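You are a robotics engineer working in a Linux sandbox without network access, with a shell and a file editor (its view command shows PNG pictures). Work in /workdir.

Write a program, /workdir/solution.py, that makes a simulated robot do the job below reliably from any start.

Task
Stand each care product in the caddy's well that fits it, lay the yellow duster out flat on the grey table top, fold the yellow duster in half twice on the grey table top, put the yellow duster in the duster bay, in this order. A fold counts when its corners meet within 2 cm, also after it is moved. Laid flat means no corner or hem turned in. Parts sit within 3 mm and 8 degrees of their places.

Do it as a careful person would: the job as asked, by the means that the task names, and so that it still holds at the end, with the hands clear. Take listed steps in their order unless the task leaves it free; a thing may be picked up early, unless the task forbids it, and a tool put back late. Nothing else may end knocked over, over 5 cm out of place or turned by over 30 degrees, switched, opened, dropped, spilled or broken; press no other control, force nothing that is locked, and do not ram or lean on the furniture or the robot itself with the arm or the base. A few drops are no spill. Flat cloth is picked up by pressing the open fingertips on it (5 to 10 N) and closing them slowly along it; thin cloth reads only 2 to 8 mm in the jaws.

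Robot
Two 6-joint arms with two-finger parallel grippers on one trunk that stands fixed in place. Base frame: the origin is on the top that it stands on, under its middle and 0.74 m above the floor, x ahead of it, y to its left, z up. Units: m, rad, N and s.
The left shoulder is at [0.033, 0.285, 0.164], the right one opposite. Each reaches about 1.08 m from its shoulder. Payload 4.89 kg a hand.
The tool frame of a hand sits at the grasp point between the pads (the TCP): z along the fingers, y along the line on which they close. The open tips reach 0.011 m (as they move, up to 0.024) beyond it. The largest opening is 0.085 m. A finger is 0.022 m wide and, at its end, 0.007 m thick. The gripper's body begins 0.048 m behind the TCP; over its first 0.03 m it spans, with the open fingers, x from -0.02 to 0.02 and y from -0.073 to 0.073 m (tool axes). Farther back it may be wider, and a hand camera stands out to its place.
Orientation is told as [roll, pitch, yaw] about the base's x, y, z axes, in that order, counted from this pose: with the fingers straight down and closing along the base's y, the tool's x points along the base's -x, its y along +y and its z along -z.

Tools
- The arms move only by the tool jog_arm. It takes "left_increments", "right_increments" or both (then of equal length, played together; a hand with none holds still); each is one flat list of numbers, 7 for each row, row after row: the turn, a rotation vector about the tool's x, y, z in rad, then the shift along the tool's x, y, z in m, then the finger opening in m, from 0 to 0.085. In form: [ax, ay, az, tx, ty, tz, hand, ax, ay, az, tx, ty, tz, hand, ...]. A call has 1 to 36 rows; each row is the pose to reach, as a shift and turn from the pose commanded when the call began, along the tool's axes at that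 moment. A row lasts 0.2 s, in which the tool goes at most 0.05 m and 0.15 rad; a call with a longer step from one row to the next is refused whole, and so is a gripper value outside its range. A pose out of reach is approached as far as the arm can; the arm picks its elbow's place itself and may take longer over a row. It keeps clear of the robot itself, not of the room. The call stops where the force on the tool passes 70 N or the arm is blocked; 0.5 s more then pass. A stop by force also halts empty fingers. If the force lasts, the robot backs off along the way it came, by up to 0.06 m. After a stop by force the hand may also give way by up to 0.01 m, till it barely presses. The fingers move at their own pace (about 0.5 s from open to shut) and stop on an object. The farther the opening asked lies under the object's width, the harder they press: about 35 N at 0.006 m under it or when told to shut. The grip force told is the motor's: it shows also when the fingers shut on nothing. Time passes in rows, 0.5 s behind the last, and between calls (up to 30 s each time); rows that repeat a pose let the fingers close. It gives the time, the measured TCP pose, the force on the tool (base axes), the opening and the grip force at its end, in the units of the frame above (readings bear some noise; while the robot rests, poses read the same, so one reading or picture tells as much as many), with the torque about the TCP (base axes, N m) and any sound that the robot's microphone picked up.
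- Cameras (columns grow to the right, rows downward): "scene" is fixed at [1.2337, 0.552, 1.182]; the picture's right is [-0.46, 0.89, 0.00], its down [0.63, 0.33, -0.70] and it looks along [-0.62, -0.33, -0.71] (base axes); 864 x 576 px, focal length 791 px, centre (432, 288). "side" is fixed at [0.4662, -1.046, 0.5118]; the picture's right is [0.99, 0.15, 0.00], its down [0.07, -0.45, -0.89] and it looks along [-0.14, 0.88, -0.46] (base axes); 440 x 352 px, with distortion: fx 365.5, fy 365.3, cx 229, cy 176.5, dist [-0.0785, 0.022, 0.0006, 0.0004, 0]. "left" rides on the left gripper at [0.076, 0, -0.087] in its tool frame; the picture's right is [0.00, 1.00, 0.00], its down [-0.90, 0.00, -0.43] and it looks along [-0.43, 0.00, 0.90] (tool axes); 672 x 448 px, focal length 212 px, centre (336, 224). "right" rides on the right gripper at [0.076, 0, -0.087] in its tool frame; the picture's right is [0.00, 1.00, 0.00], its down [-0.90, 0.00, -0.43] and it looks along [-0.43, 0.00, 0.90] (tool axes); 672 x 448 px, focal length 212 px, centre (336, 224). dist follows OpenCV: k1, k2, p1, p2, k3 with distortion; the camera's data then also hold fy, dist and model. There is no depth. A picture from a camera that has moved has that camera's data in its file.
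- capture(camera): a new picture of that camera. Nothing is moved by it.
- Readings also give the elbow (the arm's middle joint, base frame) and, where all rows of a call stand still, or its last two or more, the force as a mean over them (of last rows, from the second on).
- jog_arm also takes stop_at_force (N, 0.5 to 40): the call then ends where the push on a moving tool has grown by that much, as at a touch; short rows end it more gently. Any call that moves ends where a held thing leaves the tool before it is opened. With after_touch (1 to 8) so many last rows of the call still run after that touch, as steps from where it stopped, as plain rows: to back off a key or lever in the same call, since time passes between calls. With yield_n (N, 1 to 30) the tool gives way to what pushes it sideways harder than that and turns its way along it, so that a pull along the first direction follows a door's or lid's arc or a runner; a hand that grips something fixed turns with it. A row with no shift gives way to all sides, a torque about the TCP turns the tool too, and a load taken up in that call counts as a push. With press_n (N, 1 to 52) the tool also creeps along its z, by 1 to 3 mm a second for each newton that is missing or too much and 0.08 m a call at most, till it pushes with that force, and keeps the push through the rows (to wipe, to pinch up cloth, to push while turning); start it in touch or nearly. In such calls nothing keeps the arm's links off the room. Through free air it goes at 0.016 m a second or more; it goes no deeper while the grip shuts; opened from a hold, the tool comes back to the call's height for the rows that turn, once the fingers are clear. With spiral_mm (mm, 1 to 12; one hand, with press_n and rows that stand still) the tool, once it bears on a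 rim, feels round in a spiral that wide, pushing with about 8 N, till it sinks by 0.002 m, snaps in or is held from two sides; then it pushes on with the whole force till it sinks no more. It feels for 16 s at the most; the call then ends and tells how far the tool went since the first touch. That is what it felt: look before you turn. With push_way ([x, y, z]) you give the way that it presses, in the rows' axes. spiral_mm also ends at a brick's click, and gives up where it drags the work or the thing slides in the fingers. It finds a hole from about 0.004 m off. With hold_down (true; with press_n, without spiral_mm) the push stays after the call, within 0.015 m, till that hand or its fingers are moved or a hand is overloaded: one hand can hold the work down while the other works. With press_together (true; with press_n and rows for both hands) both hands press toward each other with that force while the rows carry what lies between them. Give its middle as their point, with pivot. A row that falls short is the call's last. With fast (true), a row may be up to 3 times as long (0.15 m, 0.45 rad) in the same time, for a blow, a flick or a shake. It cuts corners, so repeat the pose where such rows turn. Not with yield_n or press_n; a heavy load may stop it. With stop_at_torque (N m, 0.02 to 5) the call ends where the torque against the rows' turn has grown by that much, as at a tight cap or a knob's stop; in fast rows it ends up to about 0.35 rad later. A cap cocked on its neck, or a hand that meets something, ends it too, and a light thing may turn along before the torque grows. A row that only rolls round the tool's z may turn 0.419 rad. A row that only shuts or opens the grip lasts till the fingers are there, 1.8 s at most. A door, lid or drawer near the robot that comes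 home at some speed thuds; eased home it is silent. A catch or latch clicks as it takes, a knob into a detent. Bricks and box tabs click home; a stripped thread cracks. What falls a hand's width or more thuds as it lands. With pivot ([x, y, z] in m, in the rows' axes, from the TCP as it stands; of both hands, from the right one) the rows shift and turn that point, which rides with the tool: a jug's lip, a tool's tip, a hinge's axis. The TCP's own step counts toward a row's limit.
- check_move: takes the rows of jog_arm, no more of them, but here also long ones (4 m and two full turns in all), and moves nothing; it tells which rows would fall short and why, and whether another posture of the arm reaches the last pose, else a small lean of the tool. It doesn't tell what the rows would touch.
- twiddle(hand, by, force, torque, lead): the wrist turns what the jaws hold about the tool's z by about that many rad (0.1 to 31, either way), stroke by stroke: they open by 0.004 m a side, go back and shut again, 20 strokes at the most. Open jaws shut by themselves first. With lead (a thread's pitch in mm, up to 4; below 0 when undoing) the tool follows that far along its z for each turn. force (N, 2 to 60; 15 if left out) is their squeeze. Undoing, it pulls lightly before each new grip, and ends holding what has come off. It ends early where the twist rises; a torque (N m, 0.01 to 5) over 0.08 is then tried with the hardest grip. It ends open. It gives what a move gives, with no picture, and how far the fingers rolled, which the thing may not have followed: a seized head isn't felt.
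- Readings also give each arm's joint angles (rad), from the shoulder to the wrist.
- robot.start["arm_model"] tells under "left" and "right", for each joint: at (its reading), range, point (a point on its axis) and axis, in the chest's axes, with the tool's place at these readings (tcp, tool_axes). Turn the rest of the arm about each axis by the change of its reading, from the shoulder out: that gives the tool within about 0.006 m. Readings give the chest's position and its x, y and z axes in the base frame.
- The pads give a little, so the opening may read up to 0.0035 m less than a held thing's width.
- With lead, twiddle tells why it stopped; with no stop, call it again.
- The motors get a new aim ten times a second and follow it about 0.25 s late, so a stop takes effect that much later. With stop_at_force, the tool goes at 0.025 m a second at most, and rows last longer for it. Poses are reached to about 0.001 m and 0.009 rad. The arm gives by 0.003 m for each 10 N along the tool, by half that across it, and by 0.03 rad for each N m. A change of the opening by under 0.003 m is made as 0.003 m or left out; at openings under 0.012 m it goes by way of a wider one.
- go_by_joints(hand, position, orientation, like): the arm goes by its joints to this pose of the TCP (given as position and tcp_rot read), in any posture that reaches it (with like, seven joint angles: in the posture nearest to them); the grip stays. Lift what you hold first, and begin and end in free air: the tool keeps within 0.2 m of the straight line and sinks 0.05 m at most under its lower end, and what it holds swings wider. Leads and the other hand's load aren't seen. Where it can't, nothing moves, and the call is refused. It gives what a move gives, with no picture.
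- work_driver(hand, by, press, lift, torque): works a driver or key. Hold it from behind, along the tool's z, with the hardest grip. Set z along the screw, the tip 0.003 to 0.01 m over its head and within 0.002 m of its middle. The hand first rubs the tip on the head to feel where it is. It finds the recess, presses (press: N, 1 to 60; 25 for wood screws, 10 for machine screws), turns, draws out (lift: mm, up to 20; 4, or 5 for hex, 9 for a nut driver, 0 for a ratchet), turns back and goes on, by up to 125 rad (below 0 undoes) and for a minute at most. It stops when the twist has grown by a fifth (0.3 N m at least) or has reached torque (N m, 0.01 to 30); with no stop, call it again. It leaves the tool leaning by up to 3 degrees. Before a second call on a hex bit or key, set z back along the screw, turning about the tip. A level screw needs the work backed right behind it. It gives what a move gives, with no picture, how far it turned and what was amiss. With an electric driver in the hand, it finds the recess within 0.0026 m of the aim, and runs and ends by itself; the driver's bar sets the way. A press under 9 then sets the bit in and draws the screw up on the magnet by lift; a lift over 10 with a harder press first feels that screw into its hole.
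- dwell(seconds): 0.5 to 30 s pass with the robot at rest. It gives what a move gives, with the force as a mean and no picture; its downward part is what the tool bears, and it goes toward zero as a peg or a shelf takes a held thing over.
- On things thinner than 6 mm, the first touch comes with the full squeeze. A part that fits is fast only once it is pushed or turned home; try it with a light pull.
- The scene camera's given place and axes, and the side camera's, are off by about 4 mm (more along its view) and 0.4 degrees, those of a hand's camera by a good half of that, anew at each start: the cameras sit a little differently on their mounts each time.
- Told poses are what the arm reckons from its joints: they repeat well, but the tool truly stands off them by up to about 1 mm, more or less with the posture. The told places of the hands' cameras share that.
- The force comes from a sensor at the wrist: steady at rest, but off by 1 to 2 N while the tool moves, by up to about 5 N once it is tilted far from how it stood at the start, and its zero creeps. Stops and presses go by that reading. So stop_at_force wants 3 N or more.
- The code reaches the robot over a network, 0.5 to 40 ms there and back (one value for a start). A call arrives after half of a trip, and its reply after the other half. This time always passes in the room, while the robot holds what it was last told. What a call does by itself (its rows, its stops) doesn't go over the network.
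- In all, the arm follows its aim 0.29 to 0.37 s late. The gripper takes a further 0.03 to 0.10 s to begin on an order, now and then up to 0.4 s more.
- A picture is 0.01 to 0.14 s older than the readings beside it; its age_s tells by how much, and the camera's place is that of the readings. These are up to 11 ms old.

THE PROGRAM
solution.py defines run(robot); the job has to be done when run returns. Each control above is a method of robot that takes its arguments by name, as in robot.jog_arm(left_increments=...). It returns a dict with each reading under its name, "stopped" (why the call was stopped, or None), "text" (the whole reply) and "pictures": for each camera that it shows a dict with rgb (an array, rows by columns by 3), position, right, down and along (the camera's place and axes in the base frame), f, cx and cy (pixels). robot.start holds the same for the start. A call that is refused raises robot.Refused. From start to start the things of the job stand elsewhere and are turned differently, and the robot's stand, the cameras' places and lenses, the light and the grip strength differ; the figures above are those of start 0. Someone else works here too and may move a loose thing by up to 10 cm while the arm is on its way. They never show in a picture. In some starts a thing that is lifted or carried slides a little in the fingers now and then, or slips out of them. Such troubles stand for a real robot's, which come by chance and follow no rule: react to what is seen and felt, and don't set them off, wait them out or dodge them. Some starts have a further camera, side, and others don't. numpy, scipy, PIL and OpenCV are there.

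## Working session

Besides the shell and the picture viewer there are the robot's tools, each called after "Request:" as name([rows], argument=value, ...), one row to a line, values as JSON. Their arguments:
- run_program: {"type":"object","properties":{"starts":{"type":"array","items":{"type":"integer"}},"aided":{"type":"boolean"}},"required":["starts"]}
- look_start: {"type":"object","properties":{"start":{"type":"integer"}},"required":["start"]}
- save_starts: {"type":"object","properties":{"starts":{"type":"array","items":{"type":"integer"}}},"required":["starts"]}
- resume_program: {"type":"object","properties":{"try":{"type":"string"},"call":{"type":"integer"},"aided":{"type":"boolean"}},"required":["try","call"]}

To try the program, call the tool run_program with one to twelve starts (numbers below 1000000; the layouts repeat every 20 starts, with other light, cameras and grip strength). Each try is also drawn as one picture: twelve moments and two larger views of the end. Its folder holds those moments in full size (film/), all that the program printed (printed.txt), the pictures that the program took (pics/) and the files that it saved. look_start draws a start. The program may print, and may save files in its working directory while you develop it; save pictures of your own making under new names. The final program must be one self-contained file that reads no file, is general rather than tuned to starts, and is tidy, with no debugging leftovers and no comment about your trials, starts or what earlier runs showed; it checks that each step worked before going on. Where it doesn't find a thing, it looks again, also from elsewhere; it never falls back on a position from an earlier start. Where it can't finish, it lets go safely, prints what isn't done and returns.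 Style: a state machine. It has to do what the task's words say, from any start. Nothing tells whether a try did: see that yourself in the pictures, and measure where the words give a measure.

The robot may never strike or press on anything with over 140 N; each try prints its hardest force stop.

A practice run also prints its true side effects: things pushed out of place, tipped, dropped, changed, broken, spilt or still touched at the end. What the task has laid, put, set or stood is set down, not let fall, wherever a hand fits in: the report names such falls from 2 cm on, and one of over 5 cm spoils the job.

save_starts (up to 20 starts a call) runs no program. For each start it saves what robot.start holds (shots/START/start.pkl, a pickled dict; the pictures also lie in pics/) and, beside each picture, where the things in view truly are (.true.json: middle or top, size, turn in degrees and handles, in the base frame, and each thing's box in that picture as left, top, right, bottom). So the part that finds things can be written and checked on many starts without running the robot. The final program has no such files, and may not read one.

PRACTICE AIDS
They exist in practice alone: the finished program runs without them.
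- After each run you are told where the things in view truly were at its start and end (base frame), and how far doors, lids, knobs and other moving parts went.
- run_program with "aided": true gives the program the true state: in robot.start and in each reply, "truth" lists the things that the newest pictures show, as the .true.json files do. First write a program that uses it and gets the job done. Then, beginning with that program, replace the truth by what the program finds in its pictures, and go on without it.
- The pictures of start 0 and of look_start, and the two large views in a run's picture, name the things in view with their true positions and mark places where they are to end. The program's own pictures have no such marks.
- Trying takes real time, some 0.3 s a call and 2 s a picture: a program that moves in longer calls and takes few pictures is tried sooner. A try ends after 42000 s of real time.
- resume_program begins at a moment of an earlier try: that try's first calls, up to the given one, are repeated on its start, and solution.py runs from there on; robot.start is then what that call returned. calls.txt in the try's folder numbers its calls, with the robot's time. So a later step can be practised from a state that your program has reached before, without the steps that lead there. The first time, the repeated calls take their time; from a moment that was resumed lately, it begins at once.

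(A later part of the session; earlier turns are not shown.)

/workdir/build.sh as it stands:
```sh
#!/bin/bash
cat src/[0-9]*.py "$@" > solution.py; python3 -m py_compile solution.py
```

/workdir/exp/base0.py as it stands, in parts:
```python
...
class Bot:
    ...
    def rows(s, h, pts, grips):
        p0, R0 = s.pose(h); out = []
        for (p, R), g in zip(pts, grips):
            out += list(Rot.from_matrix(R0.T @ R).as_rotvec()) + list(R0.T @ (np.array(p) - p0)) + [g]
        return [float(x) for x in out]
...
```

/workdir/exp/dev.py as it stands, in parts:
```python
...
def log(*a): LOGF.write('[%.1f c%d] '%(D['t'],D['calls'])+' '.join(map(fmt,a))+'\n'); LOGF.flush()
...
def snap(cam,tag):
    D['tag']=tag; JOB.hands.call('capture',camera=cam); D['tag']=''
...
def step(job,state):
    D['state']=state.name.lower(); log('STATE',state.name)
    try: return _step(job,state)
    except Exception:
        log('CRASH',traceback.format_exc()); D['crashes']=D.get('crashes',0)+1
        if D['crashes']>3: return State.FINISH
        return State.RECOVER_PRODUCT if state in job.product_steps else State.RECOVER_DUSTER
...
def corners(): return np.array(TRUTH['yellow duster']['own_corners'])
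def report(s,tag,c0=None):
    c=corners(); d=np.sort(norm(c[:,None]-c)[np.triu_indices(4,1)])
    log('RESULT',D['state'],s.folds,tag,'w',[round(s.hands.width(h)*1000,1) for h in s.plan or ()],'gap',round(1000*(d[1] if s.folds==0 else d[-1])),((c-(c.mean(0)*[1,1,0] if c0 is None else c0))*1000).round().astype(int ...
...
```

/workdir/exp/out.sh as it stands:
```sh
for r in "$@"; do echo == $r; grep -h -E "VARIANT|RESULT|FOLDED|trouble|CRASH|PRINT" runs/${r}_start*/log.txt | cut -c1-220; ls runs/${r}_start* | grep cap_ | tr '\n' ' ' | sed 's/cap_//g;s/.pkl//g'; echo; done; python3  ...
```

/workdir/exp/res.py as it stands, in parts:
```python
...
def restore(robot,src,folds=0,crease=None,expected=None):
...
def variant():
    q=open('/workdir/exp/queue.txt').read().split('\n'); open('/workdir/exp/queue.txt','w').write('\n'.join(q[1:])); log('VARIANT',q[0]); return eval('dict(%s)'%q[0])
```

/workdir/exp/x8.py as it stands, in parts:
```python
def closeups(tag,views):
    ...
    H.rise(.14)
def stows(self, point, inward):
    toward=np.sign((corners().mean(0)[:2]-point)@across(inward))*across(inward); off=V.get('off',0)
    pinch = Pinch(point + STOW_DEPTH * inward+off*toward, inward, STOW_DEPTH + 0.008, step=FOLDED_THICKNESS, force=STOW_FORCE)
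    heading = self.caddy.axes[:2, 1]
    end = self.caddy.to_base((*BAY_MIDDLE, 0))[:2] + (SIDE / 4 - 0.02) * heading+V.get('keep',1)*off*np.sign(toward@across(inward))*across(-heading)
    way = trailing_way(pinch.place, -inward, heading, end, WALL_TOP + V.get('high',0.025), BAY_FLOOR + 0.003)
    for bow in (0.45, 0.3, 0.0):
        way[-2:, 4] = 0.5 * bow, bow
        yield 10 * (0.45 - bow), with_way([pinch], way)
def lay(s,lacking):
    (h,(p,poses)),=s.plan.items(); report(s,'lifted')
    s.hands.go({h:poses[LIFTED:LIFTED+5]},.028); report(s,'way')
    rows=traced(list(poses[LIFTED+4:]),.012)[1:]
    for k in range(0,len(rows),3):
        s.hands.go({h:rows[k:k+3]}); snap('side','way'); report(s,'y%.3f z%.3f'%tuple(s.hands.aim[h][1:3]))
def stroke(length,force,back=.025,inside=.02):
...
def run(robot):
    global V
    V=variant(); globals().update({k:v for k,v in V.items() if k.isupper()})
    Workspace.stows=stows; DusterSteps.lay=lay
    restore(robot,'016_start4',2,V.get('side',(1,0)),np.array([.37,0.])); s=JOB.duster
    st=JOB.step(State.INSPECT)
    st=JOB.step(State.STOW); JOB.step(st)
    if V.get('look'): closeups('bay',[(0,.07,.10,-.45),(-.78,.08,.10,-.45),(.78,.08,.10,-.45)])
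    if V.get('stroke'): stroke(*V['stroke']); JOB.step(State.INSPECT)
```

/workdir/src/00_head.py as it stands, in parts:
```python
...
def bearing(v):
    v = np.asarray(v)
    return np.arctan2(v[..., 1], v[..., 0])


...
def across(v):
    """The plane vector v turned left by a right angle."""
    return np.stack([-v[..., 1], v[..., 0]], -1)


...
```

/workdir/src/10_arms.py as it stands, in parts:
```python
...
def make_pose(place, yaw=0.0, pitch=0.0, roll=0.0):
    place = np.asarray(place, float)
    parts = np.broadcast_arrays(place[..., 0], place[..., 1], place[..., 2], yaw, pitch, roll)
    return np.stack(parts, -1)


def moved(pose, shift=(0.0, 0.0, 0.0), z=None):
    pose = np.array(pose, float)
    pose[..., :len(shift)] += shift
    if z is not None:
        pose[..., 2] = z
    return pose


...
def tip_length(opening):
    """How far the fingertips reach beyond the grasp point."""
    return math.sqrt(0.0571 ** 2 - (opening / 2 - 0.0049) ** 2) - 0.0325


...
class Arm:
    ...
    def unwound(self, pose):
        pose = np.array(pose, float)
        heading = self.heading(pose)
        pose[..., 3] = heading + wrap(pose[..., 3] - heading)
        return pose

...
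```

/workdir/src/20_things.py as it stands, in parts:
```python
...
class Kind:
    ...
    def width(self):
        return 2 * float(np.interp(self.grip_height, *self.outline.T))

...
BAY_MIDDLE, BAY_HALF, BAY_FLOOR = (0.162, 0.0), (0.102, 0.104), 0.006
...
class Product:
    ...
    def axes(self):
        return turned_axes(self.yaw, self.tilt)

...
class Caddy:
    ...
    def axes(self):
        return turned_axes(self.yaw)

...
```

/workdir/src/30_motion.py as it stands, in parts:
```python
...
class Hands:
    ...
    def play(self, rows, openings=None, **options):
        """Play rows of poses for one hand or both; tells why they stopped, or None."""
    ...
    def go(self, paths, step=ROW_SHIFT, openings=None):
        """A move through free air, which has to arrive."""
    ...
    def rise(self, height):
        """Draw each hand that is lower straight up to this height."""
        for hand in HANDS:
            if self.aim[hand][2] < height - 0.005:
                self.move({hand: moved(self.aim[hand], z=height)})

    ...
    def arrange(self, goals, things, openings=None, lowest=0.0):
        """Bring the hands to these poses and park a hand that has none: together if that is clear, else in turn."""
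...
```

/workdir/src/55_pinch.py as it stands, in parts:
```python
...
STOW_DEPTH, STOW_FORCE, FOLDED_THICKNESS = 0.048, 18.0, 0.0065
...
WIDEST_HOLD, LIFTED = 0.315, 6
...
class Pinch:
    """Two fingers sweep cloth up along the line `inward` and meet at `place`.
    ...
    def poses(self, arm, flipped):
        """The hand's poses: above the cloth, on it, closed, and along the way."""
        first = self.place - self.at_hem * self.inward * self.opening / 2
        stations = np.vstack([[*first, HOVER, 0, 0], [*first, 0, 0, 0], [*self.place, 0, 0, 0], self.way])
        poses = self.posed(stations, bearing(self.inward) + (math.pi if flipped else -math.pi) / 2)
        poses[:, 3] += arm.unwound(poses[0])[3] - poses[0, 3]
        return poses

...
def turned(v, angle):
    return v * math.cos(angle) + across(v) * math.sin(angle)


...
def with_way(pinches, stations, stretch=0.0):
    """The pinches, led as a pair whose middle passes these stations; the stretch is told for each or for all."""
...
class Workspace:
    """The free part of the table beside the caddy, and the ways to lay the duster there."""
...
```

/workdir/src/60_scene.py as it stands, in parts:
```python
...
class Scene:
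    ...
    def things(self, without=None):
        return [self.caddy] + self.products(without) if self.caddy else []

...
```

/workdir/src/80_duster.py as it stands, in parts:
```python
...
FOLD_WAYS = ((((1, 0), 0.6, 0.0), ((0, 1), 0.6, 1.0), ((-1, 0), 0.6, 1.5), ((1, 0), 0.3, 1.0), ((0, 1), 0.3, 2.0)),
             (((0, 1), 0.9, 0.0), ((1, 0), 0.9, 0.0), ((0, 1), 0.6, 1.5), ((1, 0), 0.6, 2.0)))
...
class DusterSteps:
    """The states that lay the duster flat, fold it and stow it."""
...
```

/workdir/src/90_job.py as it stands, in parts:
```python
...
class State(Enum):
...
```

View /workdir/v/g.png

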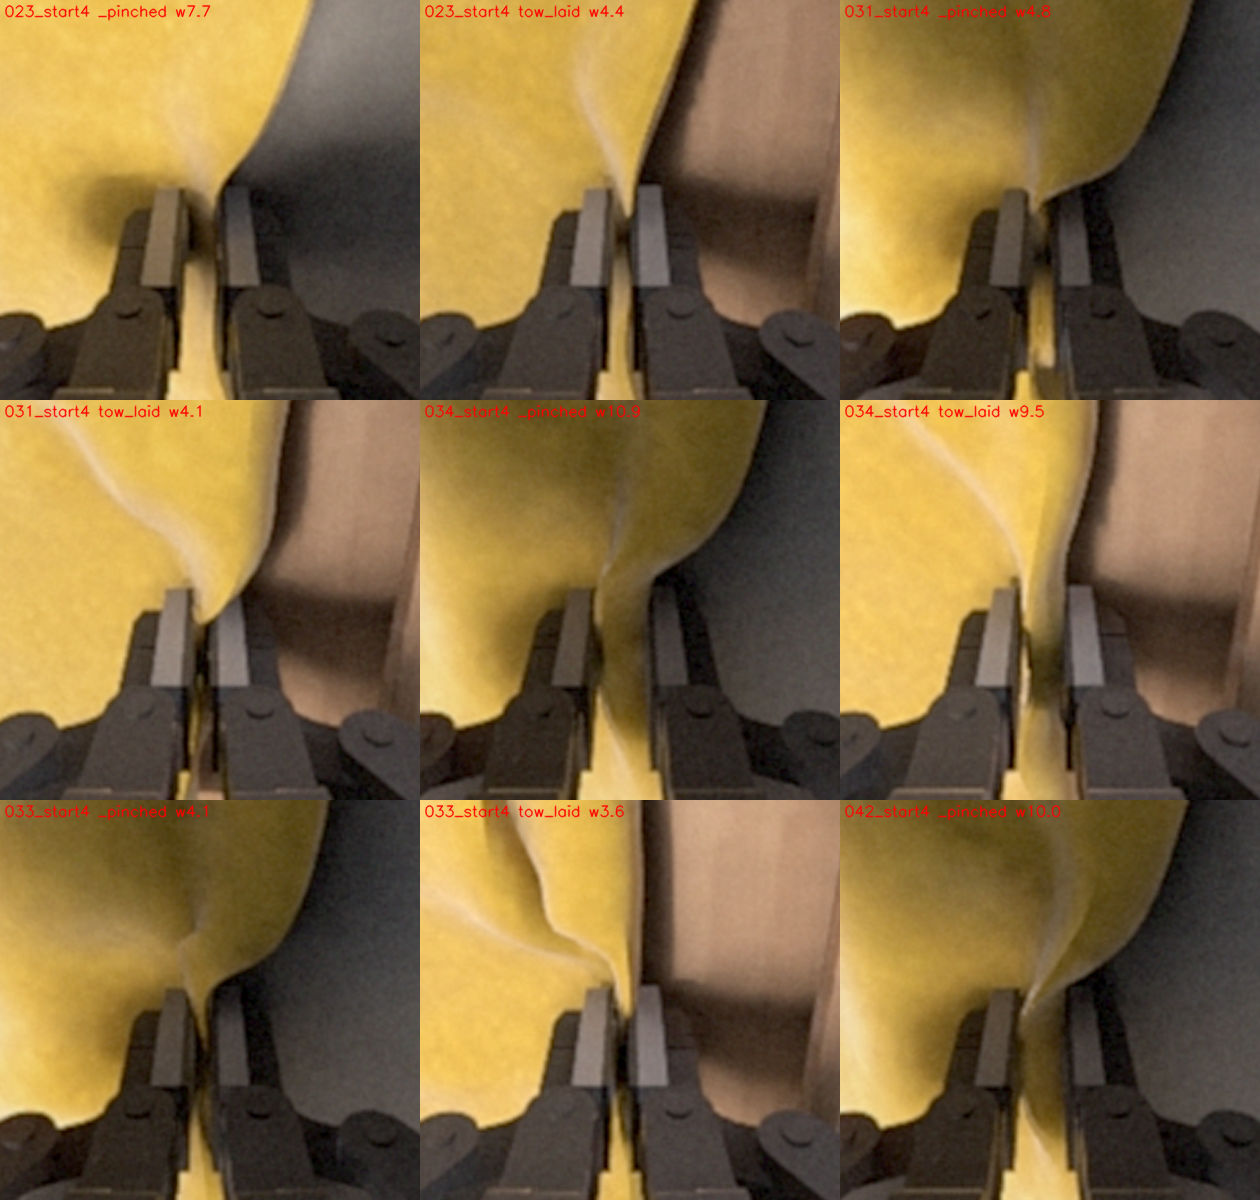

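```bash
cd /workdir; python3 - <<'E'
s=open('exp/x8.py').read()
s=s.replace("    if V.get('stroke')","    if 0")
s=s.replace("    restore(robot,'016_start4',2,V.get('side',(1,0)),np.array([.37,0.])); s=JOB.duster\n","""    restore(robot,'016_start4',V.get('folds',2),V.get('side',(1,0)),np.array([.37,0.])); s=JOB.duster
    if s.folds==1:
        f=Workspace.folds
        def folds(self,ends,heading,bow):
            for cost,ps in f(self,ends,heading,bow):
                b=min(ps,key=lambda p:p.place[0]); 
                if (b.way[-1,1]>np.mean([p.way[-1,1] for p in ps]))==V.get('hems_left',True): yield cost,ps
        Workspace.folds=folds; JOB.step(State.INSPECT); JOB.step(State.FOLD); s.crease=np.array(V['side'],float)
""")
s=s.replace("for k in range(0,len(rows),3):\n        s.hands.go({h:rows[k:k+3]})","for k in range(0,len(rows),5):\n        s.hands.go({h:rows[k:k+5]})")
open('exp/x8.py','w').write(s)
E
cat > exp/queue.txt <<'E'
side=(-1,0)
folds=1,side=(0,1),FOLD_WAYS=(0,(((1,0),.9,0),))
E
./build.sh exp/dev.py exp/res.py exp/x8.py
```

```text
(no output)
```

Request:
resume_program(try="031_start4", call=268, aided=true)

```text
start 4: the program ran to its end; ended at 511 s after 31 calls; force stops 0; side effects: none; picture: runs/044_start4/film.png
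truly, at the start (base frame, m): oak oil bottle middle [0.12, -0.176, 0.053], turned -69.0 degrees; touch-up paint pot middle [0.313, -0.306, 0.03], turned 118.0 degrees; wax brush middle [0.2, -0.114, 0.053], turned 82.0 degrees; scratch pen middle [0.252, -0.201, 0.038], turned 115.0 degrees; beeswax tin middle [0.453, -0.138, 0.022], turned -169.0 degrees; glue bottle middle [0.37, -0.071, 0.044], turned 171.0 degrees; wax filler stick middle [0.487, -0.249, 0.03], turned 126.0 degrees; yellow duster middle [0.343, 0.08, 0.019], its own corners [[0.348, -0.016, 0.001], [0.301, 0.112, 0.004], [0.386, 0.199, 0.001], [0.392, 0.011, 0.001]], 28% lying open; grey table top top [0.25, 0.1, 0.0], turned 90.0 degrees; duster bay top [0.442, 0.43, 0.006], turned 90.0 degrees; oak caddy middle [0.385, 0.43, 0.017], turned 90.0 degrees
truly, at the end (base frame, m): oak oil bottle middle [0.251, 0.35, 0.059], turned -68.0 degrees; touch-up paint pot middle [0.254, 0.507, 0.036], turned 88.0 degrees; wax brush middle [0.243, 0.404, 0.059], turned 172.0 degrees; scratch pen middle [0.243, 0.449, 0.044], turned 85.0 degrees; beeswax tin middle [0.301, 0.43, 0.028], turned -168.0 degrees; glue bottle middle [0.311, 0.356, 0.05], turned 170.0 degrees; wax filler stick middle [0.312, 0.504, 0.036], turned 90.0 degrees; yellow duster middle [0.425, 0.332, 0.02], its own corners [[0.319, 0.343, 0.032], [0.361, 0.215, 0.001], [0.359, 0.207, 0.001], [0.418, 0.451, 0.007]], 35% lying open; grey table top top [0.25, 0.1, 0.0], turned 90.0 degrees; duster bay top [0.442, 0.43, 0.006], turned 90.0 degrees; oak caddy middle [0.385, 0.43, 0.017], turned 90.0 degrees
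The fold is not true, so the duster is opened again.
```

Request:
resume_program(try="018_start4", call=251, aided=true)

```text
start 4: the program ran to its end; ended at 500 s after 38 calls; force stops 1, the hardest at 70 N; side effects: none; picture: runs/045_start4/film.png
truly, at the start (base frame, m): oak oil bottle middle [0.12, -0.176, 0.053], turned -69.0 degrees; touch-up paint pot middle [0.313, -0.306, 0.03], turned 118.0 degrees; wax brush middle [0.2, -0.114, 0.053], turned 82.0 degrees; scratch pen middle [0.252, -0.201, 0.038], turned 115.0 degrees; beeswax tin middle [0.453, -0.138, 0.022], turned -169.0 degrees; glue bottle middle [0.37, -0.071, 0.044], turned 171.0 degrees; wax filler stick middle [0.487, -0.249, 0.03], turned 126.0 degrees; yellow duster middle [0.343, 0.08, 0.019], its own corners [[0.348, -0.016, 0.001], [0.301, 0.112, 0.004], [0.386, 0.199, 0.001], [0.392, 0.011, 0.001]], 28% lying open; grey table top top [0.25, 0.1, 0.0], turned 90.0 degrees; duster bay top [0.442, 0.43, 0.006], turned 90.0 degrees; oak caddy middle [0.385, 0.43, 0.017], turned 90.0 degrees
truly, at the end (base frame, m): oak oil bottle middle [0.251, 0.35, 0.059], turned -68.0 degrees; touch-up paint pot middle [0.254, 0.507, 0.036], turned 88.0 degrees; wax brush middle [0.243, 0.404, 0.059], turned 172.0 degrees; scratch pen middle [0.243, 0.449, 0.044], turned 85.0 degrees; beeswax tin middle [0.301, 0.43, 0.028], turned -168.0 degrees; glue bottle middle [0.311, 0.356, 0.05], turned 169.0 degrees; wax filler stick middle [0.312, 0.504, 0.036], turned 90.0 degrees; yellow duster middle [0.435, 0.44, 0.015], its own corners [[0.442, 0.513, 0.007], [0.479, 0.432, 0.007], [0.466, 0.43, 0.007], [0.463, 0.518, 0.007]], 22% lying open; grey table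 top top [0.25, 0.1, 0.0], turned 90.0 degrees; duster bay top [0.442, 0.43, 0.006], turned 90.0 degrees; oak caddy middle [0.385, 0.43, 0.017], turned 90.0 degrees
```

```bash
cd /workdir; bash exp/out.sh 044 045
```

```text
== 044
[0.0 c0] VARIANT side=(-1,0)
[475.2 c2] FOLDED? 2 True gap 9 [[-3.5, -2.0, 0.25], [-0.5, 5.0, -0.75], [5.5, -2.0, -1.75], [-1.5, -1.0, 2.25]]
[484.7 c7] RESULT stow 2 pinched w [10.9] gap 11 [[14, 6, -2], [18, 6, 0], [16, 4, 0], [15, 6, -2]]
[487.4 c8] RESULT stow 2 lifted w [10.9] gap 97 [[-38, 24, 25], [36, -18, 6], [39, -27, 1], [-39, 22, 32]]
[491.5 c9] RESULT stow 2 way w [10.0] gap 247 [[4, 122, 13], [-4, -117, 6], [0, -125, 1], [-1, 120, 20]]
[493.2 c11] RESULT stow 2 y0.181 z0.084 w [10.0] gap 300 [[17, 144, 1], [-21, -140, 8], [-17, -151, 6], [21, 146, 17]]
[494.9 c13] RESULT stow 2 y0.231 z0.084 w [10.0] gap 319 [[1, 134, 1], [-25, -146, 16], [-30, -148, 23], [54, 159, 11]]
[496.7 c15] RESULT stow 2 y0.282 z0.084 w [10.0] gap 319 [[-19, 104, 1], [-26, -133, 1], [-28, -137, 3], [72, 166, 14]]
[498.4 c17] RESULT stow 2 y0.334 z0.084 w [10.4] gap 272 [[-53, 100, 1], [-14, -114, 1], [-17, -119, 4], [83, 133, 24]]
[500.1 c19] RESULT stow 2 y0.387 z0.085 w [10.0] gap 291 [[-59, 83, 6], [-3, -118, 1], [-5, -123, 3], [66, 159, 11]]
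[501.8 c21] RESULT stow 2 y0.437 z0.066 w [10.0] gap 273 [[-65, 77, 27], [4, -111, 1], [3, -117, 2], [59, 150, 7]]
[503.5 c23] RESULT stow 2 y0.486 z0.043 w [10.0] gap 256 [[-50, 46, 30], [-2, -94, 1], [-4, -100, 2], [56, 149, 9]]
[504.5 c25] RESULT stow 2 y0.496 z0.038 w [10.0] gap 251 [[-46, 39, 32], [-4, -90, 1], [-5, -97, 1], [54, 147, 7]]
[511.0 c31] FOLDED? 2 False gap 251 [[-45.25, 39.0, 21.75], [-3.25, -89.0, -9.25], [-5.25, -97.0, -9.25], [53.75, 147.0, -3.25]]
[511.0 c31] PRINT The fold is not true, so the duster is opened again.
001_inspect 002_stow 003_stow_pinched 004_stow_way 005_stow_way 006_stow_way 007_stow_way 008_stow_way 009_stow_way 010_stow_way 011_stow_way 012_inspect 013_inspect 
== 045
[0.0 c0] VARIANT folds=1,side=(0,1),FOLD_WAYS=(0,(((1,0),.9,0),))
[443.4 c2] FOLDED? 1 True gap 4 [[0.25, 165.5, -1.25], [0.25, -162.5, -1.25], [0.25, -165.5, 0.75], [-0.75, 162.5, 1.75]]
[460.2 c8] RESULT fold 1 pinched w [8.8, 6.0] gap 260 [[2, -36, 0], [4, 36, 0], [5, 35, 2], [4, -35, -1]]
[464.0 c9] CRASH Traceback (most recent call last):
[469.3 c13] FOLDED? 1 False gap 30 [[3.0, 7.5, -1.75], [-18.0, -17.5, -1.75], [-24.0, -3.5, 5.25], [39.0, 13.5, -1.75]]
[477.0 c18] RESULT stow 1 pinched w [13.6] gap 59 [[2, -13, 0], [0, -2, 0], [3, 5, -7], [-3, -10, 8]]
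[480.2 c19] RESULT stow 1 lifted w [5.3] gap 67 [[-16, -5, 62], [-1, 6, 1], [10, 16, 5], [9, -18, 63]]
[483.1 c20] RESULT stow 1 way w [5.3] gap 65 [[-17, 4, 62], [0, 3, 1], [13, 7, 4], [4, -15, 63]]
[484.8 c22] RESULT stow 1 y0.237 z0.084 w [5.3] gap 66 [[-18, 2, 62], [0, 2, 1], [11, 10, 3], [6, -12, 63]]
[486.5 c24] RESULT stow 1 y0.280 z0.084 w [4.8] gap 66 [[-18, -1, 62], [1, 1, 1], [9, 10, 3], [9, -10, 63]]
[488.2 c26] RESULT stow 1 y0.326 z0.084 w [4.8] gap 67 [[-19, 10, 63], [5, -8, 3], [6, -7, 5], [9, 6, 63]]
[489.9 c28] RESULT stow 1 y0.380 z0.084 w [4.8] gap 72 [[-23, 28, 62], [15, -26, 33], [4, -32, 36], [5, 28, 62]]
[491.7 c30] RESULT stow 1 y0.433 z0.069 w [4.8] gap 69 [[-23, 20, 48], [16, -19, 7], [4, -23, 7], [4, 22, 47]]
[493.4 c32] RESULT stow 1 y0.486 z0.044 w [4.8] gap 75 [[-25, 29, 22], [18, -30, 7], [5, -32, 7], [2, 33, 20]]
[494.3 c34] RESULT stow 1 y0.496 z0.038 w [4.8] gap 78 [[-23, 34, 15], [17, -32, 7], [5, -34, 7], [1, 34, 15]]
[499.2 c38] FOLDED? 1 False gap 22 [[-20.5, 39.75, 0.0], [16.5, -41.25, 0.0], [3.5, -43.25, 0.0], [0.5, 44.75, 0.0]]
001_inspect 002_fold 003_fold_pinched 004_fold_pinched 005_inspect 006_inspect 007_stow 008_stow_pinched 009_stow_way 010_stow_way 011_stow_way 012_stow_way 013_stow_way 014_stow_way 015_stow_way 016_inspect 
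044_start4   w 10.0 along [-6  1  3  1] side [-2  5 -2 -1] z [1 2 3 5] gap  9 -> along [-97 -89  39 147] side [ -5  -3 -45  54] z [ 1  1 32  7] gap 251
045_start4   w 4.8 along [  7 -17  13  -3] side [  3 -18  39 -24] z [1 1 1 8] gap 66 -> along [ 40 -41  45 -43] side [ 21 -16  -1  -4] z [7 7 7 7] gap 89
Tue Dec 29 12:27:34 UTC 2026
```

```bash
cd /workdir; sed -n '1,/STATE INSPECT.*xxx/p' runs/045_start4/log.txt | cut -c1-330 | sed -n '8,42p'; echo; grep -A12 "STATE FOLD" runs/031_start4/log.txt | cut -c1-330
```

```text
[443.4 c2]   find 0.5s area 0.537 cut 0.00 sides [332.0, 164.0, 331.0, 163.0] dent 3 corners [[[0.286, -0.168], 89], [[0.45, -0.164], 91], [[0.447, 0.167], 87], [[0.284, 0.165], 90]] TRUE 0.5 0.007 [[0.284, 0.166, 0.001], [0.284, -0.162, 0.001], [0.284, -0.165, 0.003], [0.283, 0.163, 0.004]] pairs [4.0, 4.0, 325.0, 328.0, 328.0,
[443.4 c2] FOLDED? 1 True gap 4 [[0.25, 165.5, -1.25], [0.25, -162.5, -1.25], [0.25, -165.5, 0.75], [-0.75, 162.5, 1.75]]
[443.4 c2] STATE FOLD
[443.4 c2]   best_plan 0.1s [[left, [0.3077, -0.0012], [0.0108, -0.9999], -0.3, [0.3004, -0.0013, 0.0266, 0.0108, -0.3, -0.0], [0.4351, 0.0632, 0.0311, -1.5708, -0.3, -0.9]], [right, [0.4251, 0.0001], [0.0108, -0.9999], 0.3, [0.4323, 0.0002, 0.0266, 3.1524, -0.3, 0.0], [0.4351, -0.0632, 0.0311, 1.5708, -0.3, 0.9]]]
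[449.7 c3]   jog 24   l [0.3016, -0.0011, 0.0954, 0.016, -0.298, 0.002] w 0.0804 F [-0.3, 0.5, 0.5] r [0.433, -0.0002, 0.0967, 3.1522, -0.302, -0.001] w 0.0804 F [0.7, 0.1, 1.2]
[449.7 c4]   cap 2 left fold
[449.7 c4]   changed 0.0s 0.0
[451.1 c5]   jog 2   l [0.3058, -0.0014, 0.0182, 0.016, -0.298, 0.0] w 0.0804 F [-0.5, 0.9, 3.1] r [0.4297, -0.0001, 0.0181, 3.1522, -0.302, -0.001] w 0.0804 F [1.4, -0.5, 1.9]
[460.2 c6]   jog 13 {'press_n': 20.0, 'push_way': [0.2955202066613396, 4.336808689942018e-19, 0.9553364891256059]}  l [0.3033, -0.0033, 0.0286, 0.021, -0.307, -0.014] w 0.0088 F [2.7, -3.1, 20.5] r [0.4346, 0.001, 0.027, 3.1522, -0.295, -0.005] w 0.006 F [1.0, 1.6, 18.3]
[460.2 c7]   cap 3 left fold_pinched
[460.2 c8]   cap 4 right fold_pinched
[460.2 c8] RESULT fold 1 pinched w [8.8, 6.0] gap 260 [[2, -36, 0], [4, 36, 0], [5, 35, 2], [4, -35, -1]]
[464.0 c9]   jog 15   l [0.1744, 0.0669, 0.1846, -1.571, -0.297, 0.0] w 0.0044 F [1.0, 0.2, -1.3] r [0.1748, -0.0671, 0.1849, 1.574, -0.304, 0.003] w 0.0036 F [0.6, 1.1, 0.8]
[464.0 c9]   draw_taut 0.0s [[0.0, 0.0, 0.0], [0.0, 0.0, 0.0]]
[464.0 c9] CRASH Traceback (most recent call last):
  File "solution.py", line 2400, in step
    try: return _step(job,state)
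                ~~~~~^^^^^^^^^^^
  File "solution.py", line 2299, in step
    return {**self.product_steps, **self.duster_steps}[state]()
           ~~~~~~~~~~~~~~~~~~~~~~~~~~~~~~~~~~~~~~~~~~~~~~~~~~^^
  File "solution.py", line 2127, in fold
    self.carry(options)
    ~~~~~~~~~~^^^^^^^^^
  File "solution.py", line 2165, in carry
    self.lay(self.draw_taut())
    ~~~~~~~~^^^^^^^^^^^^^^^^^^
  File "solution.py", line 2479, in lay
    (h,(p,poses)),=s.plan.items(); report(s,'lifted')
    ^^^^^^^^^^^^^^
ValueError: too many values to unpack (expected 1)

[464.0 c9] STATE INSPECT
[467.3 c10]   jog 13   l [0.4969, 0.5016, 0.3985, 0.003, 0.004, 0.0] w 0.0852 F [-0.1, -0.8, -0.1] r [0.3815, -0.0017, 0.3066, 0.003, -0.002, -0.002] w 0.0848 F [0.8, 0.3, 0.9]
[467.3 c11]   cap 5 right inspect

[443.4 c2] STATE FOLD
[443.4 c2]   best_plan 0.2s [[right, [0.3079, -0.0011], [-0.009, 1.0], 0.3, [0.3007, -0.0012, 0.0266, 0.009, -0.3, 0.0], [0.4351, -0.0631, 0.0311, 1.5708, -0.3, 0.9]], [left, [0.4251, -0.0001], [-0.009, 1.0], -0.3, [0.4323, -0.0, 0.0266, -3.1326, -0.3, -0.0], [0.4351, 0.0631, 0.0311, -1.5708, -0.3, -0.9]]]
[449.7 c3]   jog 24   l [0.4338, 0.0006, 0.0956, -3.131, -0.302, -0.005] w 0.0804 F [-0.2, 0.7, -0.2] r [0.3011, -0.0017, 0.0966, 0.012, -0.3, 0.0] w 0.0804 F [0.9, -0.1, 0.3]
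[449.7 c4]   cap 2 right fold
[449.7 c4]   changed 0.0s 0.0
[451.1 c5]   jog 2   l [0.4305, 0.0006, 0.0175, -3.131, -0.3, -0.002] w 0.0804 F [-0.5, 0.1, 1.5] r [0.3049, -0.0016, 0.0183, 0.014, -0.3, 0.0] w 0.0804 F [1.3, -0.3, 1.0]
[459.8 c6]   jog 13 {'press_n': 20.0, 'push_way': [0.29552020666133955, 2.168404344971009e-19, 0.9553364891256059]}  l [0.4356, -0.0008, 0.028, -3.129, -0.29, 0.007] w 0.0077 F [-1.9, -0.2, 21.6] r [0.3021, -0.001, 0.0274, 0.009, -0.305, 0.002] w 0.006 F [3.8, 1.5, 10.5]
[459.8 c7]   cap 3 right fold_pinched
[459.8 c8]   cap 4 left fold_pinched
[459.8 c8] RESULT fold 1 pinched w [6.0, 7.7] gap 253 [[2, -43, 0], [0, 38, 0], [2, 35, -1], [4, -43, -1]]
[463.5 c9]   jog 15   l [0.1737, 0.0658, 0.1835, -1.571, -0.298, -0.002] w 0.0036 F [0.9, 0.6, -1.0] r [0.1749, -0.0661, 0.1834, 1.574, -0.304, -0.001] w 0.0044 F [1.6, 0.3, 1.7]
[463.5 c9]   draw_taut 0.0s [[0.0, 0.0, 0.0], [0.0, 0.0, 0.0]]
[463.5 c10]   cap 5 scene fold_hanging
```

```bash
cd /workdir; grep -n -i -B3 -A3 "force" runs/045_start4/log.txt | grep -v "^--" | cut -c1-400 | head -30; grep -n -i "stop" runs/045_start4/calls.txt | tail -5 | cut -c1-300; tail -42 runs/045_start4/calls.txt | cut -c1-200 | head -20
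```

```text
50-[473.5 c15]   cap 7 left stow
51-[473.5 c15]   changed 0.0s 0.0106
52-[474.9 c16]   jog 2   l [0.1663, 0.0878, 0.0248, 0.173, 0.002, -0.115] w 0.0564 F [0.8, 0.1, 1.0]
53:[477.0 c17]   jog 11 {'press_n': 18.0, 'push_way': [0.0, 0.11607142857142856, 0.9932408688074549]} stopped in row 8 (left hand): the force on the tool passed its limit at 70 N (the readings are from after the stop); the commanded pose is now the measured one l [0.1684, 0.0782, 0.0287, 0.173, -0.002, -0.215] w 0.0136 F [0.3, 2.1, 6.0]
54-[477.0 c18]   cap 8 left stow_pinched
55-[477.0 c18] RESULT stow 1 pinched w [13.6] gap 59 [[2, -13, 0], [0, -2, 0], [3, 5, -7], [-3, -10, 8]]
56-[480.2 c19]   jog 9   l [0.1837, 0.1127, 0.0881, -0.646, -0.002, 0.0] w 0.0053 F [0.2, 0.0, -0.6]
248 437.4 s jog_arm
249 438.7 s jog_arm
250 442.2 s jog_arm
251 442.4 s capture
252 443.4 s jog_arm
253 443.7 s capture
254 449.7 s jog_arm
255 450.0 s capture
256 451.1 s jog_arm
257 460.2 s jog_arm
258 460.2 s capture
259 460.2 s capture
260 464.0 s jog_arm
261 467.3 s jog_arm
262 467.6 s capture
263 469.3 s jog_arm
264 469.5 s capture
265 473.5 s jog_arm
266 473.7 s capture
267 474.9 s jog_arm
```

```bash
cd /workdir; cat > exp/x9.py <<'E'
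exec(open('/workdir/exp/x8.py').read().split('def stows')[0])
def inch(length,force,span=.052,back=.012,inside=.018):
    H=JOB.hands; s=JOB.duster; k=corners(); c=k[np.argmax(k[:,2])][:2]; hd=JOB.scene.caddy.axes[:2,1]
    w=np.sign((np.array(TRUTH['yellow duster']['centre'][:2])-c)@across(hd))*across(hd)
    rear=c+back*hd+inside*w
    pose=H.arm['left'].unwound(make_pose([*rear+span/2*hd,tip_length(span)+BAY_FLOOR+.008],bearing(hd)-math.pi/2))
    H.arrange({'left':moved(pose,(0,0,.07))},JOB.scene.things(),{'left':span}); H.go({'left':pose}); c0=corners(); s.plan={}
    def rows(base,ts,closing):
        o=span-length*np.array(ts if closing else 1-np.array(ts)); o0=o[0]
        return [moved(base,(*-hd*length/2*t,tip_length(q)-tip_length(o0))) for t,q in zip(ts,o)],o
    r,o=rows(pose,[0,0,0,.33,.67,1,1],True); H.play({'left':r},{'left':o},press_n=force); report(s,'closed',c0); snap('left','closed')
    r,o=rows(H.aim['left'],[0,.33,.67,1,1],False); H.play({'left':r},{'left':o},press_n=force); report(s,'opened',c0)
    H.rise(.1); report(s,'risen',c0); report(s,'now'); s.plan=None
def run(robot):
    global V
    V=variant(); globals().update({k:v for k,v in V.items() if k.isupper()})
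    restore(robot,'016_start4',2,(0,1),np.array([.44,.43])); s=JOB.duster; D['state']='tidy'; snap('left','')
    for a in V['inch']: inch(*a)
    closeups('bay',[(0,.0,.12,0),(.78,.08,.10,-.45)])
E
cat > exp/queue.txt <<'E'
inch=[(.014,4)]
E
./build.sh exp/dev.py exp/res.py exp/x9.py; sed -n 298,306p runs/042_start4/calls.txt
```

```text
298 506.7 s jog_arm
299 506.7 s capture
300 509.2 s jog_arm
301 510.5 s jog_arm
302 511.8 s jog_arm
303 512.1 s capture
304 516.8 s jog_arm
305 517.0 s capture
306 519.1 s jog_arm
```

Request:
resume_program(try="042_start4", call=303, aided=true)

```text
start 4: the program ran to its end; ended at 528 s after 12 calls; force stops 0; side effects: none; picture: runs/046_start4/film.png
truly, at the start (base frame, m): oak oil bottle middle [0.12, -0.176, 0.053], turned -69.0 degrees; touch-up paint pot middle [0.313, -0.306, 0.03], turned 118.0 degrees; wax brush middle [0.2, -0.114, 0.053], turned 82.0 degrees; scratch pen middle [0.252, -0.201, 0.038], turned 115.0 degrees; beeswax tin middle [0.453, -0.138, 0.022], turned -169.0 degrees; glue bottle middle [0.37, -0.071, 0.044], turned 171.0 degrees; wax filler stick middle [0.487, -0.249, 0.03], turned 126.0 degrees; yellow duster middle [0.343, 0.08, 0.019], its own corners [[0.348, -0.016, 0.001], [0.301, 0.112, 0.004], [0.386, 0.199, 0.001], [0.392, 0.011, 0.001]], 28% lying open; grey table top top [0.25, 0.1, 0.0], turned 90.0 degrees; duster bay top [0.442, 0.43, 0.006], turned 90.0 degrees; oak caddy middle [0.385, 0.43, 0.017], turned 90.0 degrees
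truly, at the end (base frame, m): oak oil bottle middle [0.251, 0.35, 0.059], turned -68.0 degrees; touch-up paint pot middle [0.254, 0.507, 0.036], turned 88.0 degrees; wax brush middle [0.243, 0.404, 0.059], turned 172.0 degrees; scratch pen middle [0.243, 0.449, 0.044], turned 85.0 degrees; beeswax tin middle [0.301, 0.43, 0.028], turned -168.0 degrees; glue bottle middle [0.311, 0.356, 0.05], turned 169.0 degrees; wax filler stick middle [0.312, 0.504, 0.036], turned 90.0 degrees; yellow duster middle [0.436, 0.413, 0.011], its own corners [[0.505, 0.327, 0.014], [0.502, 0.327, 0.012], [0.508, 0.327, 0.007], [0.507, 0.34, 0.012]], 26% lying open; grey table top top [0.25, 0.1, 0.0], turned 90.0 degrees; duster bay top [0.442, 0.43, 0.006], turned 90.0 degrees; oak caddy middle [0.385, 0.43, 0.017], turned 90.0 degrees
```

```bash
cd /workdir; bash exp/out.sh 046; grep jog runs/046_start4/log.txt | cut -c1-200
```

```text
== 046
[0.0 c0] VARIANT inch=[(.014,4)]
[516.8 c4] RESULT tidy 2 closed w [] gap 16 [[1, 5, 2], [1, 5, 1], [2, 5, 0], [-1, 2, -2]]
[518.6 c6] RESULT tidy 2 opened w [] gap 13 [[-1, -7, 3], [-1, -8, 2], [0, -10, 0], [0, -14, -2]]
[519.7 c7] RESULT tidy 2 risen w [] gap 14 [[-1, -7, 3], [-1, -8, 2], [0, -10, 0], [0, -13, -1]]
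[519.7 c7] RESULT tidy 2 now w [] gap 14 [[-1, -3, 14], [-4, -3, 12], [2, -3, 7], [1, 10, 12]]
001_tidy 002_tidy_closed 003_tidy_bay 004_tidy_bay 
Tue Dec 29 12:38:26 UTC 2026
[513.6 c2]   jog 4   l [0.4882, 0.3906, 0.1052, -0.002, 0.002, -0.005] w 0.052 F [-0.2, 0.6, 0.3] r [0.5004, -0.4997, 0.4, 0.002, -0.001, -0.003] w 0.0852 F [1.7, -0.2, -0.1]
[514.7 c3]   jog 2   l [0.4879, 0.3904, 0.035, -0.002, 0.002, -0.007] w 0.052 F [0.4, 0.2, -0.3]
[516.8 c4]   jog 7 {'press_n': 4}  l [0.4882, 0.3843, 0.0339, -0.0, -0.003, -0.005] w 0.0348 F [-0.8, 2.2, 4.8]
[518.6 c6]   jog 5 {'press_n': 4}  l [0.4879, 0.3767, 0.0318, -0.0, -0.003, -0.005] w 0.052 F [0.1, 1.6, 3.6]
[519.7 c7]   jog 2   l [0.4875, 0.3769, 0.1, 0.0, -0.003, -0.005] w 0.052 F [0.1, 0.8, -0.4]
[523.8 c8]   jog 17   l [0.4563, 0.3884, 0.0332, 2.269, 0.005, 0.0] w 0.0848 F [0.1, 0.2, 0.3] r [0.5005, -0.4996, 0.4, 0.002, -0.001, -0.003] w 0.0852 F [1.6, 0.1, 0.3]
[526.5 c10]   jog 8   l [0.4788, 0.3321, 0.0553, 3.049, -0.454, 0.005] w 0.0848 F [-0.6, 0.5, -0.1]
[527.9 c12]   jog 2   l [0.479, 0.3331, 0.1407, 3.049, -0.447, 0.005] w 0.0848 F [-0.2, 0.0, -0.5]
```

```bash
cd /workdir; ls runs | tail -4; cat exp/queue.txt; python3 zq.py 4 0.25 330 046_4:1-4
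```

```text
043_start4
044_start4
045_start4
046_start4
```

View /workdir/v/g.png

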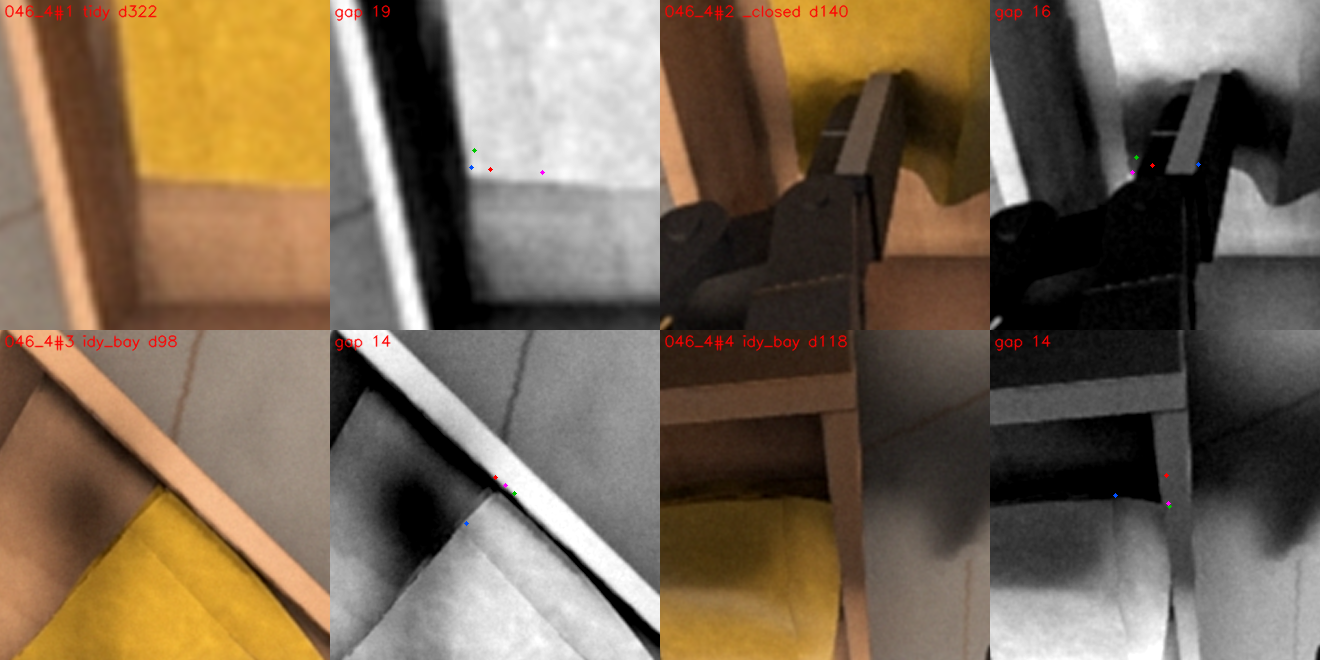

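```bash
cd /workdir; cat > exp/x10.py <<'E'
def rel(tag,s):
    k=corners(); u=V.get('u',np.array([1.,0])); o=ORDER; a=(k[o,:2]@u); b=k[o,:2]@across(u); a=a-a[1:3].mean(); b=b-b.mean()
    log('RESULT',tag,'w',[round(s.hands.width(h)*1000,1) for h in s.plan or ()],'along',(a*1000).round(),'side',(b*1000).round(),'z',(k[o,2]*1000).round())
def stows(self, point, inward):
    toward=np.sign((corners().mean(0)[:2]-point)@across(inward)); off=V.get('off',0)
    way_in=turned(inward,toward*V.get('skew',0))
    pinch = Pinch(point+off*toward*across(inward) + STOW_DEPTH * way_in, way_in, STOW_DEPTH + V.get('front',0.008), step=FOLDED_THICKNESS, force=STOW_FORCE)
    h=V.get('h',.06); b=V.get('bow',0)
    yield 0, with_way([pinch], [[*pinch.place-d*inward,z,0,w] for d,z,w in ((0.003,.02,b/2),(.015,min(h,.04),b),(.03,h,b),(.06,h,b),(.10,h,b))])
def lay(s,lacking):
    (h,(p,poses)),=s.plan.items(); rel('lifted',s); s.hands.go({h:poses[LIFTED:]},.028); snap('side','way'); rel('dragged',s); raise SystemExit
def sweep(s):
    rel('before',s); _sweep(s); snap('left','pinched'); rel('pinched',s)
def run(robot):
    global V,ORDER
    V=variant(); globals().update({k:v for k,v in V.items() if k.isupper()})
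    Workspace.stows=stows; DusterSteps.lay=lay; DusterSteps.sweep=sweep
    restore(robot,'016_start4',2,(1,0),np.array([.37,0.])); s=JOB.duster
    JOB.step(State.INSPECT); ORDER=np.argsort(corners()[:,2])
    try: JOB.step(State.STOW)
    except SystemExit: pass
E
cat > exp/queue.txt <<'E'
STOW_DEPTH=.022,STOW_FORCE=10,FOLDED_THICKNESS=.005
skew=.5
skew=-.5
bow=-.7,h=.05
E
./build.sh exp/dev.py exp/res.py exp/x10.py
```

```text
(no output)
```

Request:
resume_program(try="031_start4", call=268, aided=true)

```text
start 4: the program ran to its end; ended at 487 s after 10 calls; force stops 0; side effects: care duster is still touched; picture: runs/047_start4/film.png
truly, at the start (base frame, m): oak oil bottle middle [0.12, -0.176, 0.053], turned -69.0 degrees; touch-up paint pot middle [0.313, -0.306, 0.03], turned 118.0 degrees; wax brush middle [0.2, -0.114, 0.053], turned 82.0 degrees; scratch pen middle [0.252, -0.201, 0.038], turned 115.0 degrees; beeswax tin middle [0.453, -0.138, 0.022], turned -169.0 degrees; glue bottle middle [0.37, -0.071, 0.044], turned 171.0 degrees; wax filler stick middle [0.487, -0.249, 0.03], turned 126.0 degrees; yellow duster middle [0.343, 0.08, 0.019], its own corners [[0.348, -0.016, 0.001], [0.301, 0.112, 0.004], [0.386, 0.199, 0.001], [0.392, 0.011, 0.001]], 28% lying open; grey table top top [0.25, 0.1, 0.0], turned 90.0 degrees; duster bay top [0.442, 0.43, 0.006], turned 90.0 degrees; oak caddy middle [0.385, 0.43, 0.017], turned 90.0 degrees
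truly, at the end (base frame, m): oak oil bottle middle [0.251, 0.35, 0.059], turned -68.0 degrees; touch-up paint pot middle [0.254, 0.507, 0.036], turned 88.0 degrees; wax brush middle [0.243, 0.404, 0.059], turned 172.0 degrees; scratch pen middle [0.243, 0.449, 0.044], turned 85.0 degrees; beeswax tin middle [0.301, 0.43, 0.028], turned -168.0 degrees; glue bottle middle [0.311, 0.356, 0.05], turned 169.0 degrees; wax filler stick middle [0.312, 0.504, 0.036], turned 90.0 degrees; yellow duster middle [0.472, 0.002, 0.02], its own corners [[0.401, -0.079, 0.003], [0.405, -0.073, 0.002], [0.411, -0.08, 0.001], [0.409, -0.077, 0.005]], 23% lying open; grey table top top [0.25, 0.1, 0.0], turned 90.0 degrees; duster bay top [0.442, 0.43, 0.006], turned 90.0 degrees; oak caddy middle [0.385, 0.43, 0.017], turned 90.0 degrees
```

Request:
resume_program(try="031_start4", call=268, aided=true)

```text
start 4: the program ran to its end; ended at 486 s after 10 calls; force stops 0; side effects: care duster is still touched; picture: runs/048_start4/film.png
truly, at the start (base frame, m): oak oil bottle middle [0.12, -0.176, 0.053], turned -69.0 degrees; touch-up paint pot middle [0.313, -0.306, 0.03], turned 118.0 degrees; wax brush middle [0.2, -0.114, 0.053], turned 82.0 degrees; scratch pen middle [0.252, -0.201, 0.038], turned 115.0 degrees; beeswax tin middle [0.453, -0.138, 0.022], turned -169.0 degrees; glue bottle middle [0.37, -0.071, 0.044], turned 171.0 degrees; wax filler stick middle [0.487, -0.249, 0.03], turned 126.0 degrees; yellow duster middle [0.343, 0.08, 0.019], its own corners [[0.348, -0.016, 0.001], [0.301, 0.112, 0.004], [0.386, 0.199, 0.001], [0.392, 0.011, 0.001]], 28% lying open; grey table top top [0.25, 0.1, 0.0], turned 90.0 degrees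; duster bay top [0.442, 0.43, 0.006], turned 90.0 degrees; oak caddy middle [0.385, 0.43, 0.017], turned 90.0 degrees
truly, at the end (base frame, m): oak oil bottle middle [0.251, 0.35, 0.059], turned -68.0 degrees; touch-up paint pot middle [0.254, 0.507, 0.036], turned 88.0 degrees; wax brush middle [0.243, 0.404, 0.059], turned 172.0 degrees; scratch pen middle [0.243, 0.449, 0.044], turned 85.0 degrees; beeswax tin middle [0.301, 0.43, 0.028], turned -168.0 degrees; glue bottle middle [0.311, 0.356, 0.05], turned 169.0 degrees; wax filler stick middle [0.312, 0.504, 0.036], turned 90.0 degrees; yellow duster middle [0.465, -0.005, 0.027], its own corners [[0.404, -0.089, 0.003], [0.409, -0.082, 0.002], [0.415, -0.088, 0.001], [0.419, -0.085, 0.006]], 20% lying open; grey table top top [0.25, 0.1, 0.0], turned 90.0 degrees; duster bay top [0.442, 0.43, 0.006], turned 90.0 degrees; oak caddy middle [0.385, 0.43, 0.017], turned 90.0 degrees
```

Request:
resume_program(try="031_start4", call=268, aided=true)

```text
start 4: the program ran to its end; ended at 487 s after 10 calls; force stops 0; side effects: care duster is still touched; picture: runs/049_start4/film.png
truly, at the start (base frame, m): oak oil bottle middle [0.12, -0.176, 0.053], turned -69.0 degrees; touch-up paint pot middle [0.313, -0.306, 0.03], turned 118.0 degrees; wax brush middle [0.2, -0.114, 0.053], turned 82.0 degrees; scratch pen middle [0.252, -0.201, 0.038], turned 115.0 degrees; beeswax tin middle [0.453, -0.138, 0.022], turned -169.0 degrees; glue bottle middle [0.37, -0.071, 0.044], turned 171.0 degrees; wax filler stick middle [0.487, -0.249, 0.03], turned 126.0 degrees; yellow duster middle [0.343, 0.08, 0.019], its own corners [[0.348, -0.016, 0.001], [0.301, 0.112, 0.004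], [0.386, 0.199, 0.001], [0.392, 0.011, 0.001]], 28% lying open; grey table top top [0.25, 0.1, 0.0], turned 90.0 degrees; duster bay top [0.442, 0.43, 0.006], turned 90.0 degrees; oak caddy middle [0.385, 0.43, 0.017], turned 90.0 degrees
truly, at the end (base frame, m): oak oil bottle middle [0.251, 0.35, 0.059], turned -68.0 degrees; touch-up paint pot middle [0.254, 0.507, 0.036], turned 88.0 degrees; wax brush middle [0.243, 0.404, 0.059], turned 172.0 degrees; scratch pen middle [0.243, 0.449, 0.044], turned 85.0 degrees; beeswax tin middle [0.301, 0.43, 0.028], turned -168.0 degrees; glue bottle middle [0.311, 0.356, 0.05], turned 169.0 degrees; wax filler stick middle [0.312, 0.504, 0.036], turned 90.0 degrees; yellow duster middle [0.454, 0.019, 0.023], its own corners [[0.37, -0.049, 0.003], [0.375, -0.044, 0.002], [0.379, -0.052, 0.001], [0.381, -0.049, 0.006]], 21% lying open; grey table top top [0.25, 0.1, 0.0], turned 90.0 degrees; duster bay top [0.442, 0.43, 0.006], turned 90.0 degrees; oak caddy middle [0.385, 0.43, 0.017], turned 90.0 degrees
```

Request:
resume_program(try="031_start4", call=268, aided=true)

```text
start 4: the program ran to its end; ended at 488 s after 10 calls; force stops 0; side effects: care duster is still touched; picture: runs/050_start4/film.png
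truly, at the start (base frame, m): oak oil bottle middle [0.12, -0.176, 0.053], turned -69.0 degrees; touch-up paint pot middle [0.313, -0.306, 0.03], turned 118.0 degrees; wax brush middle [0.2, -0.114, 0.053], turned 82.0 degrees; scratch pen middle [0.252, -0.201, 0.038], turned 115.0 degrees; beeswax tin middle [0.453, -0.138, 0.022], turned -169.0 degrees; glue bottle middle [0.37, -0.071, 0.044], turned 171.0 degrees; wax filler stick middle [0.487, -0.249, 0.03], turned 126.0 degrees; yellow duster middle [0.343, 0.08, 0.019], its own corners [[0.348, -0.016, 0.001], [0.301, 0.112, 0.004], [0.386, 0.199, 0.001], [0.392, 0.011, 0.001]], 28% lying open; grey table top top [0.25, 0.1, 0.0], turned 90.0 degrees; duster bay top [0.442, 0.43, 0.006], turned 90.0 degrees; oak caddy middle [0.385, 0.43, 0.017], turned 90.0 degrees
truly, at the end (base frame, m): oak oil bottle middle [0.251, 0.35, 0.059], turned -68.0 degrees; touch-up paint pot middle [0.254, 0.507, 0.036], turned 88.0 degrees; wax brush middle [0.243, 0.404, 0.059], turned 172.0 degrees; scratch pen middle [0.243, 0.449, 0.044], turned 85.0 degrees; beeswax tin middle [0.301, 0.43, 0.028], turned -168.0 degrees; glue bottle middle [0.311, 0.356, 0.05], turned 169.0 degrees; wax filler stick middle [0.312, 0.504, 0.036], turned 90.0 degrees; yellow duster middle [0.452, 0.001, 0.019], its own corners [[0.376, -0.077, 0.003], [0.38, -0.071, 0.002], [0.386, -0.078, 0.001], [0.387, -0.074, 0.006]], 21% lying open; grey table top top [0.25, 0.1, 0.0], turned 90.0 degrees; duster bay top [0.442, 0.43, 0.006], turned 90.0 degrees; oak caddy middle [0.385, 0.43, 0.017], turned 90.0 degrees
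```

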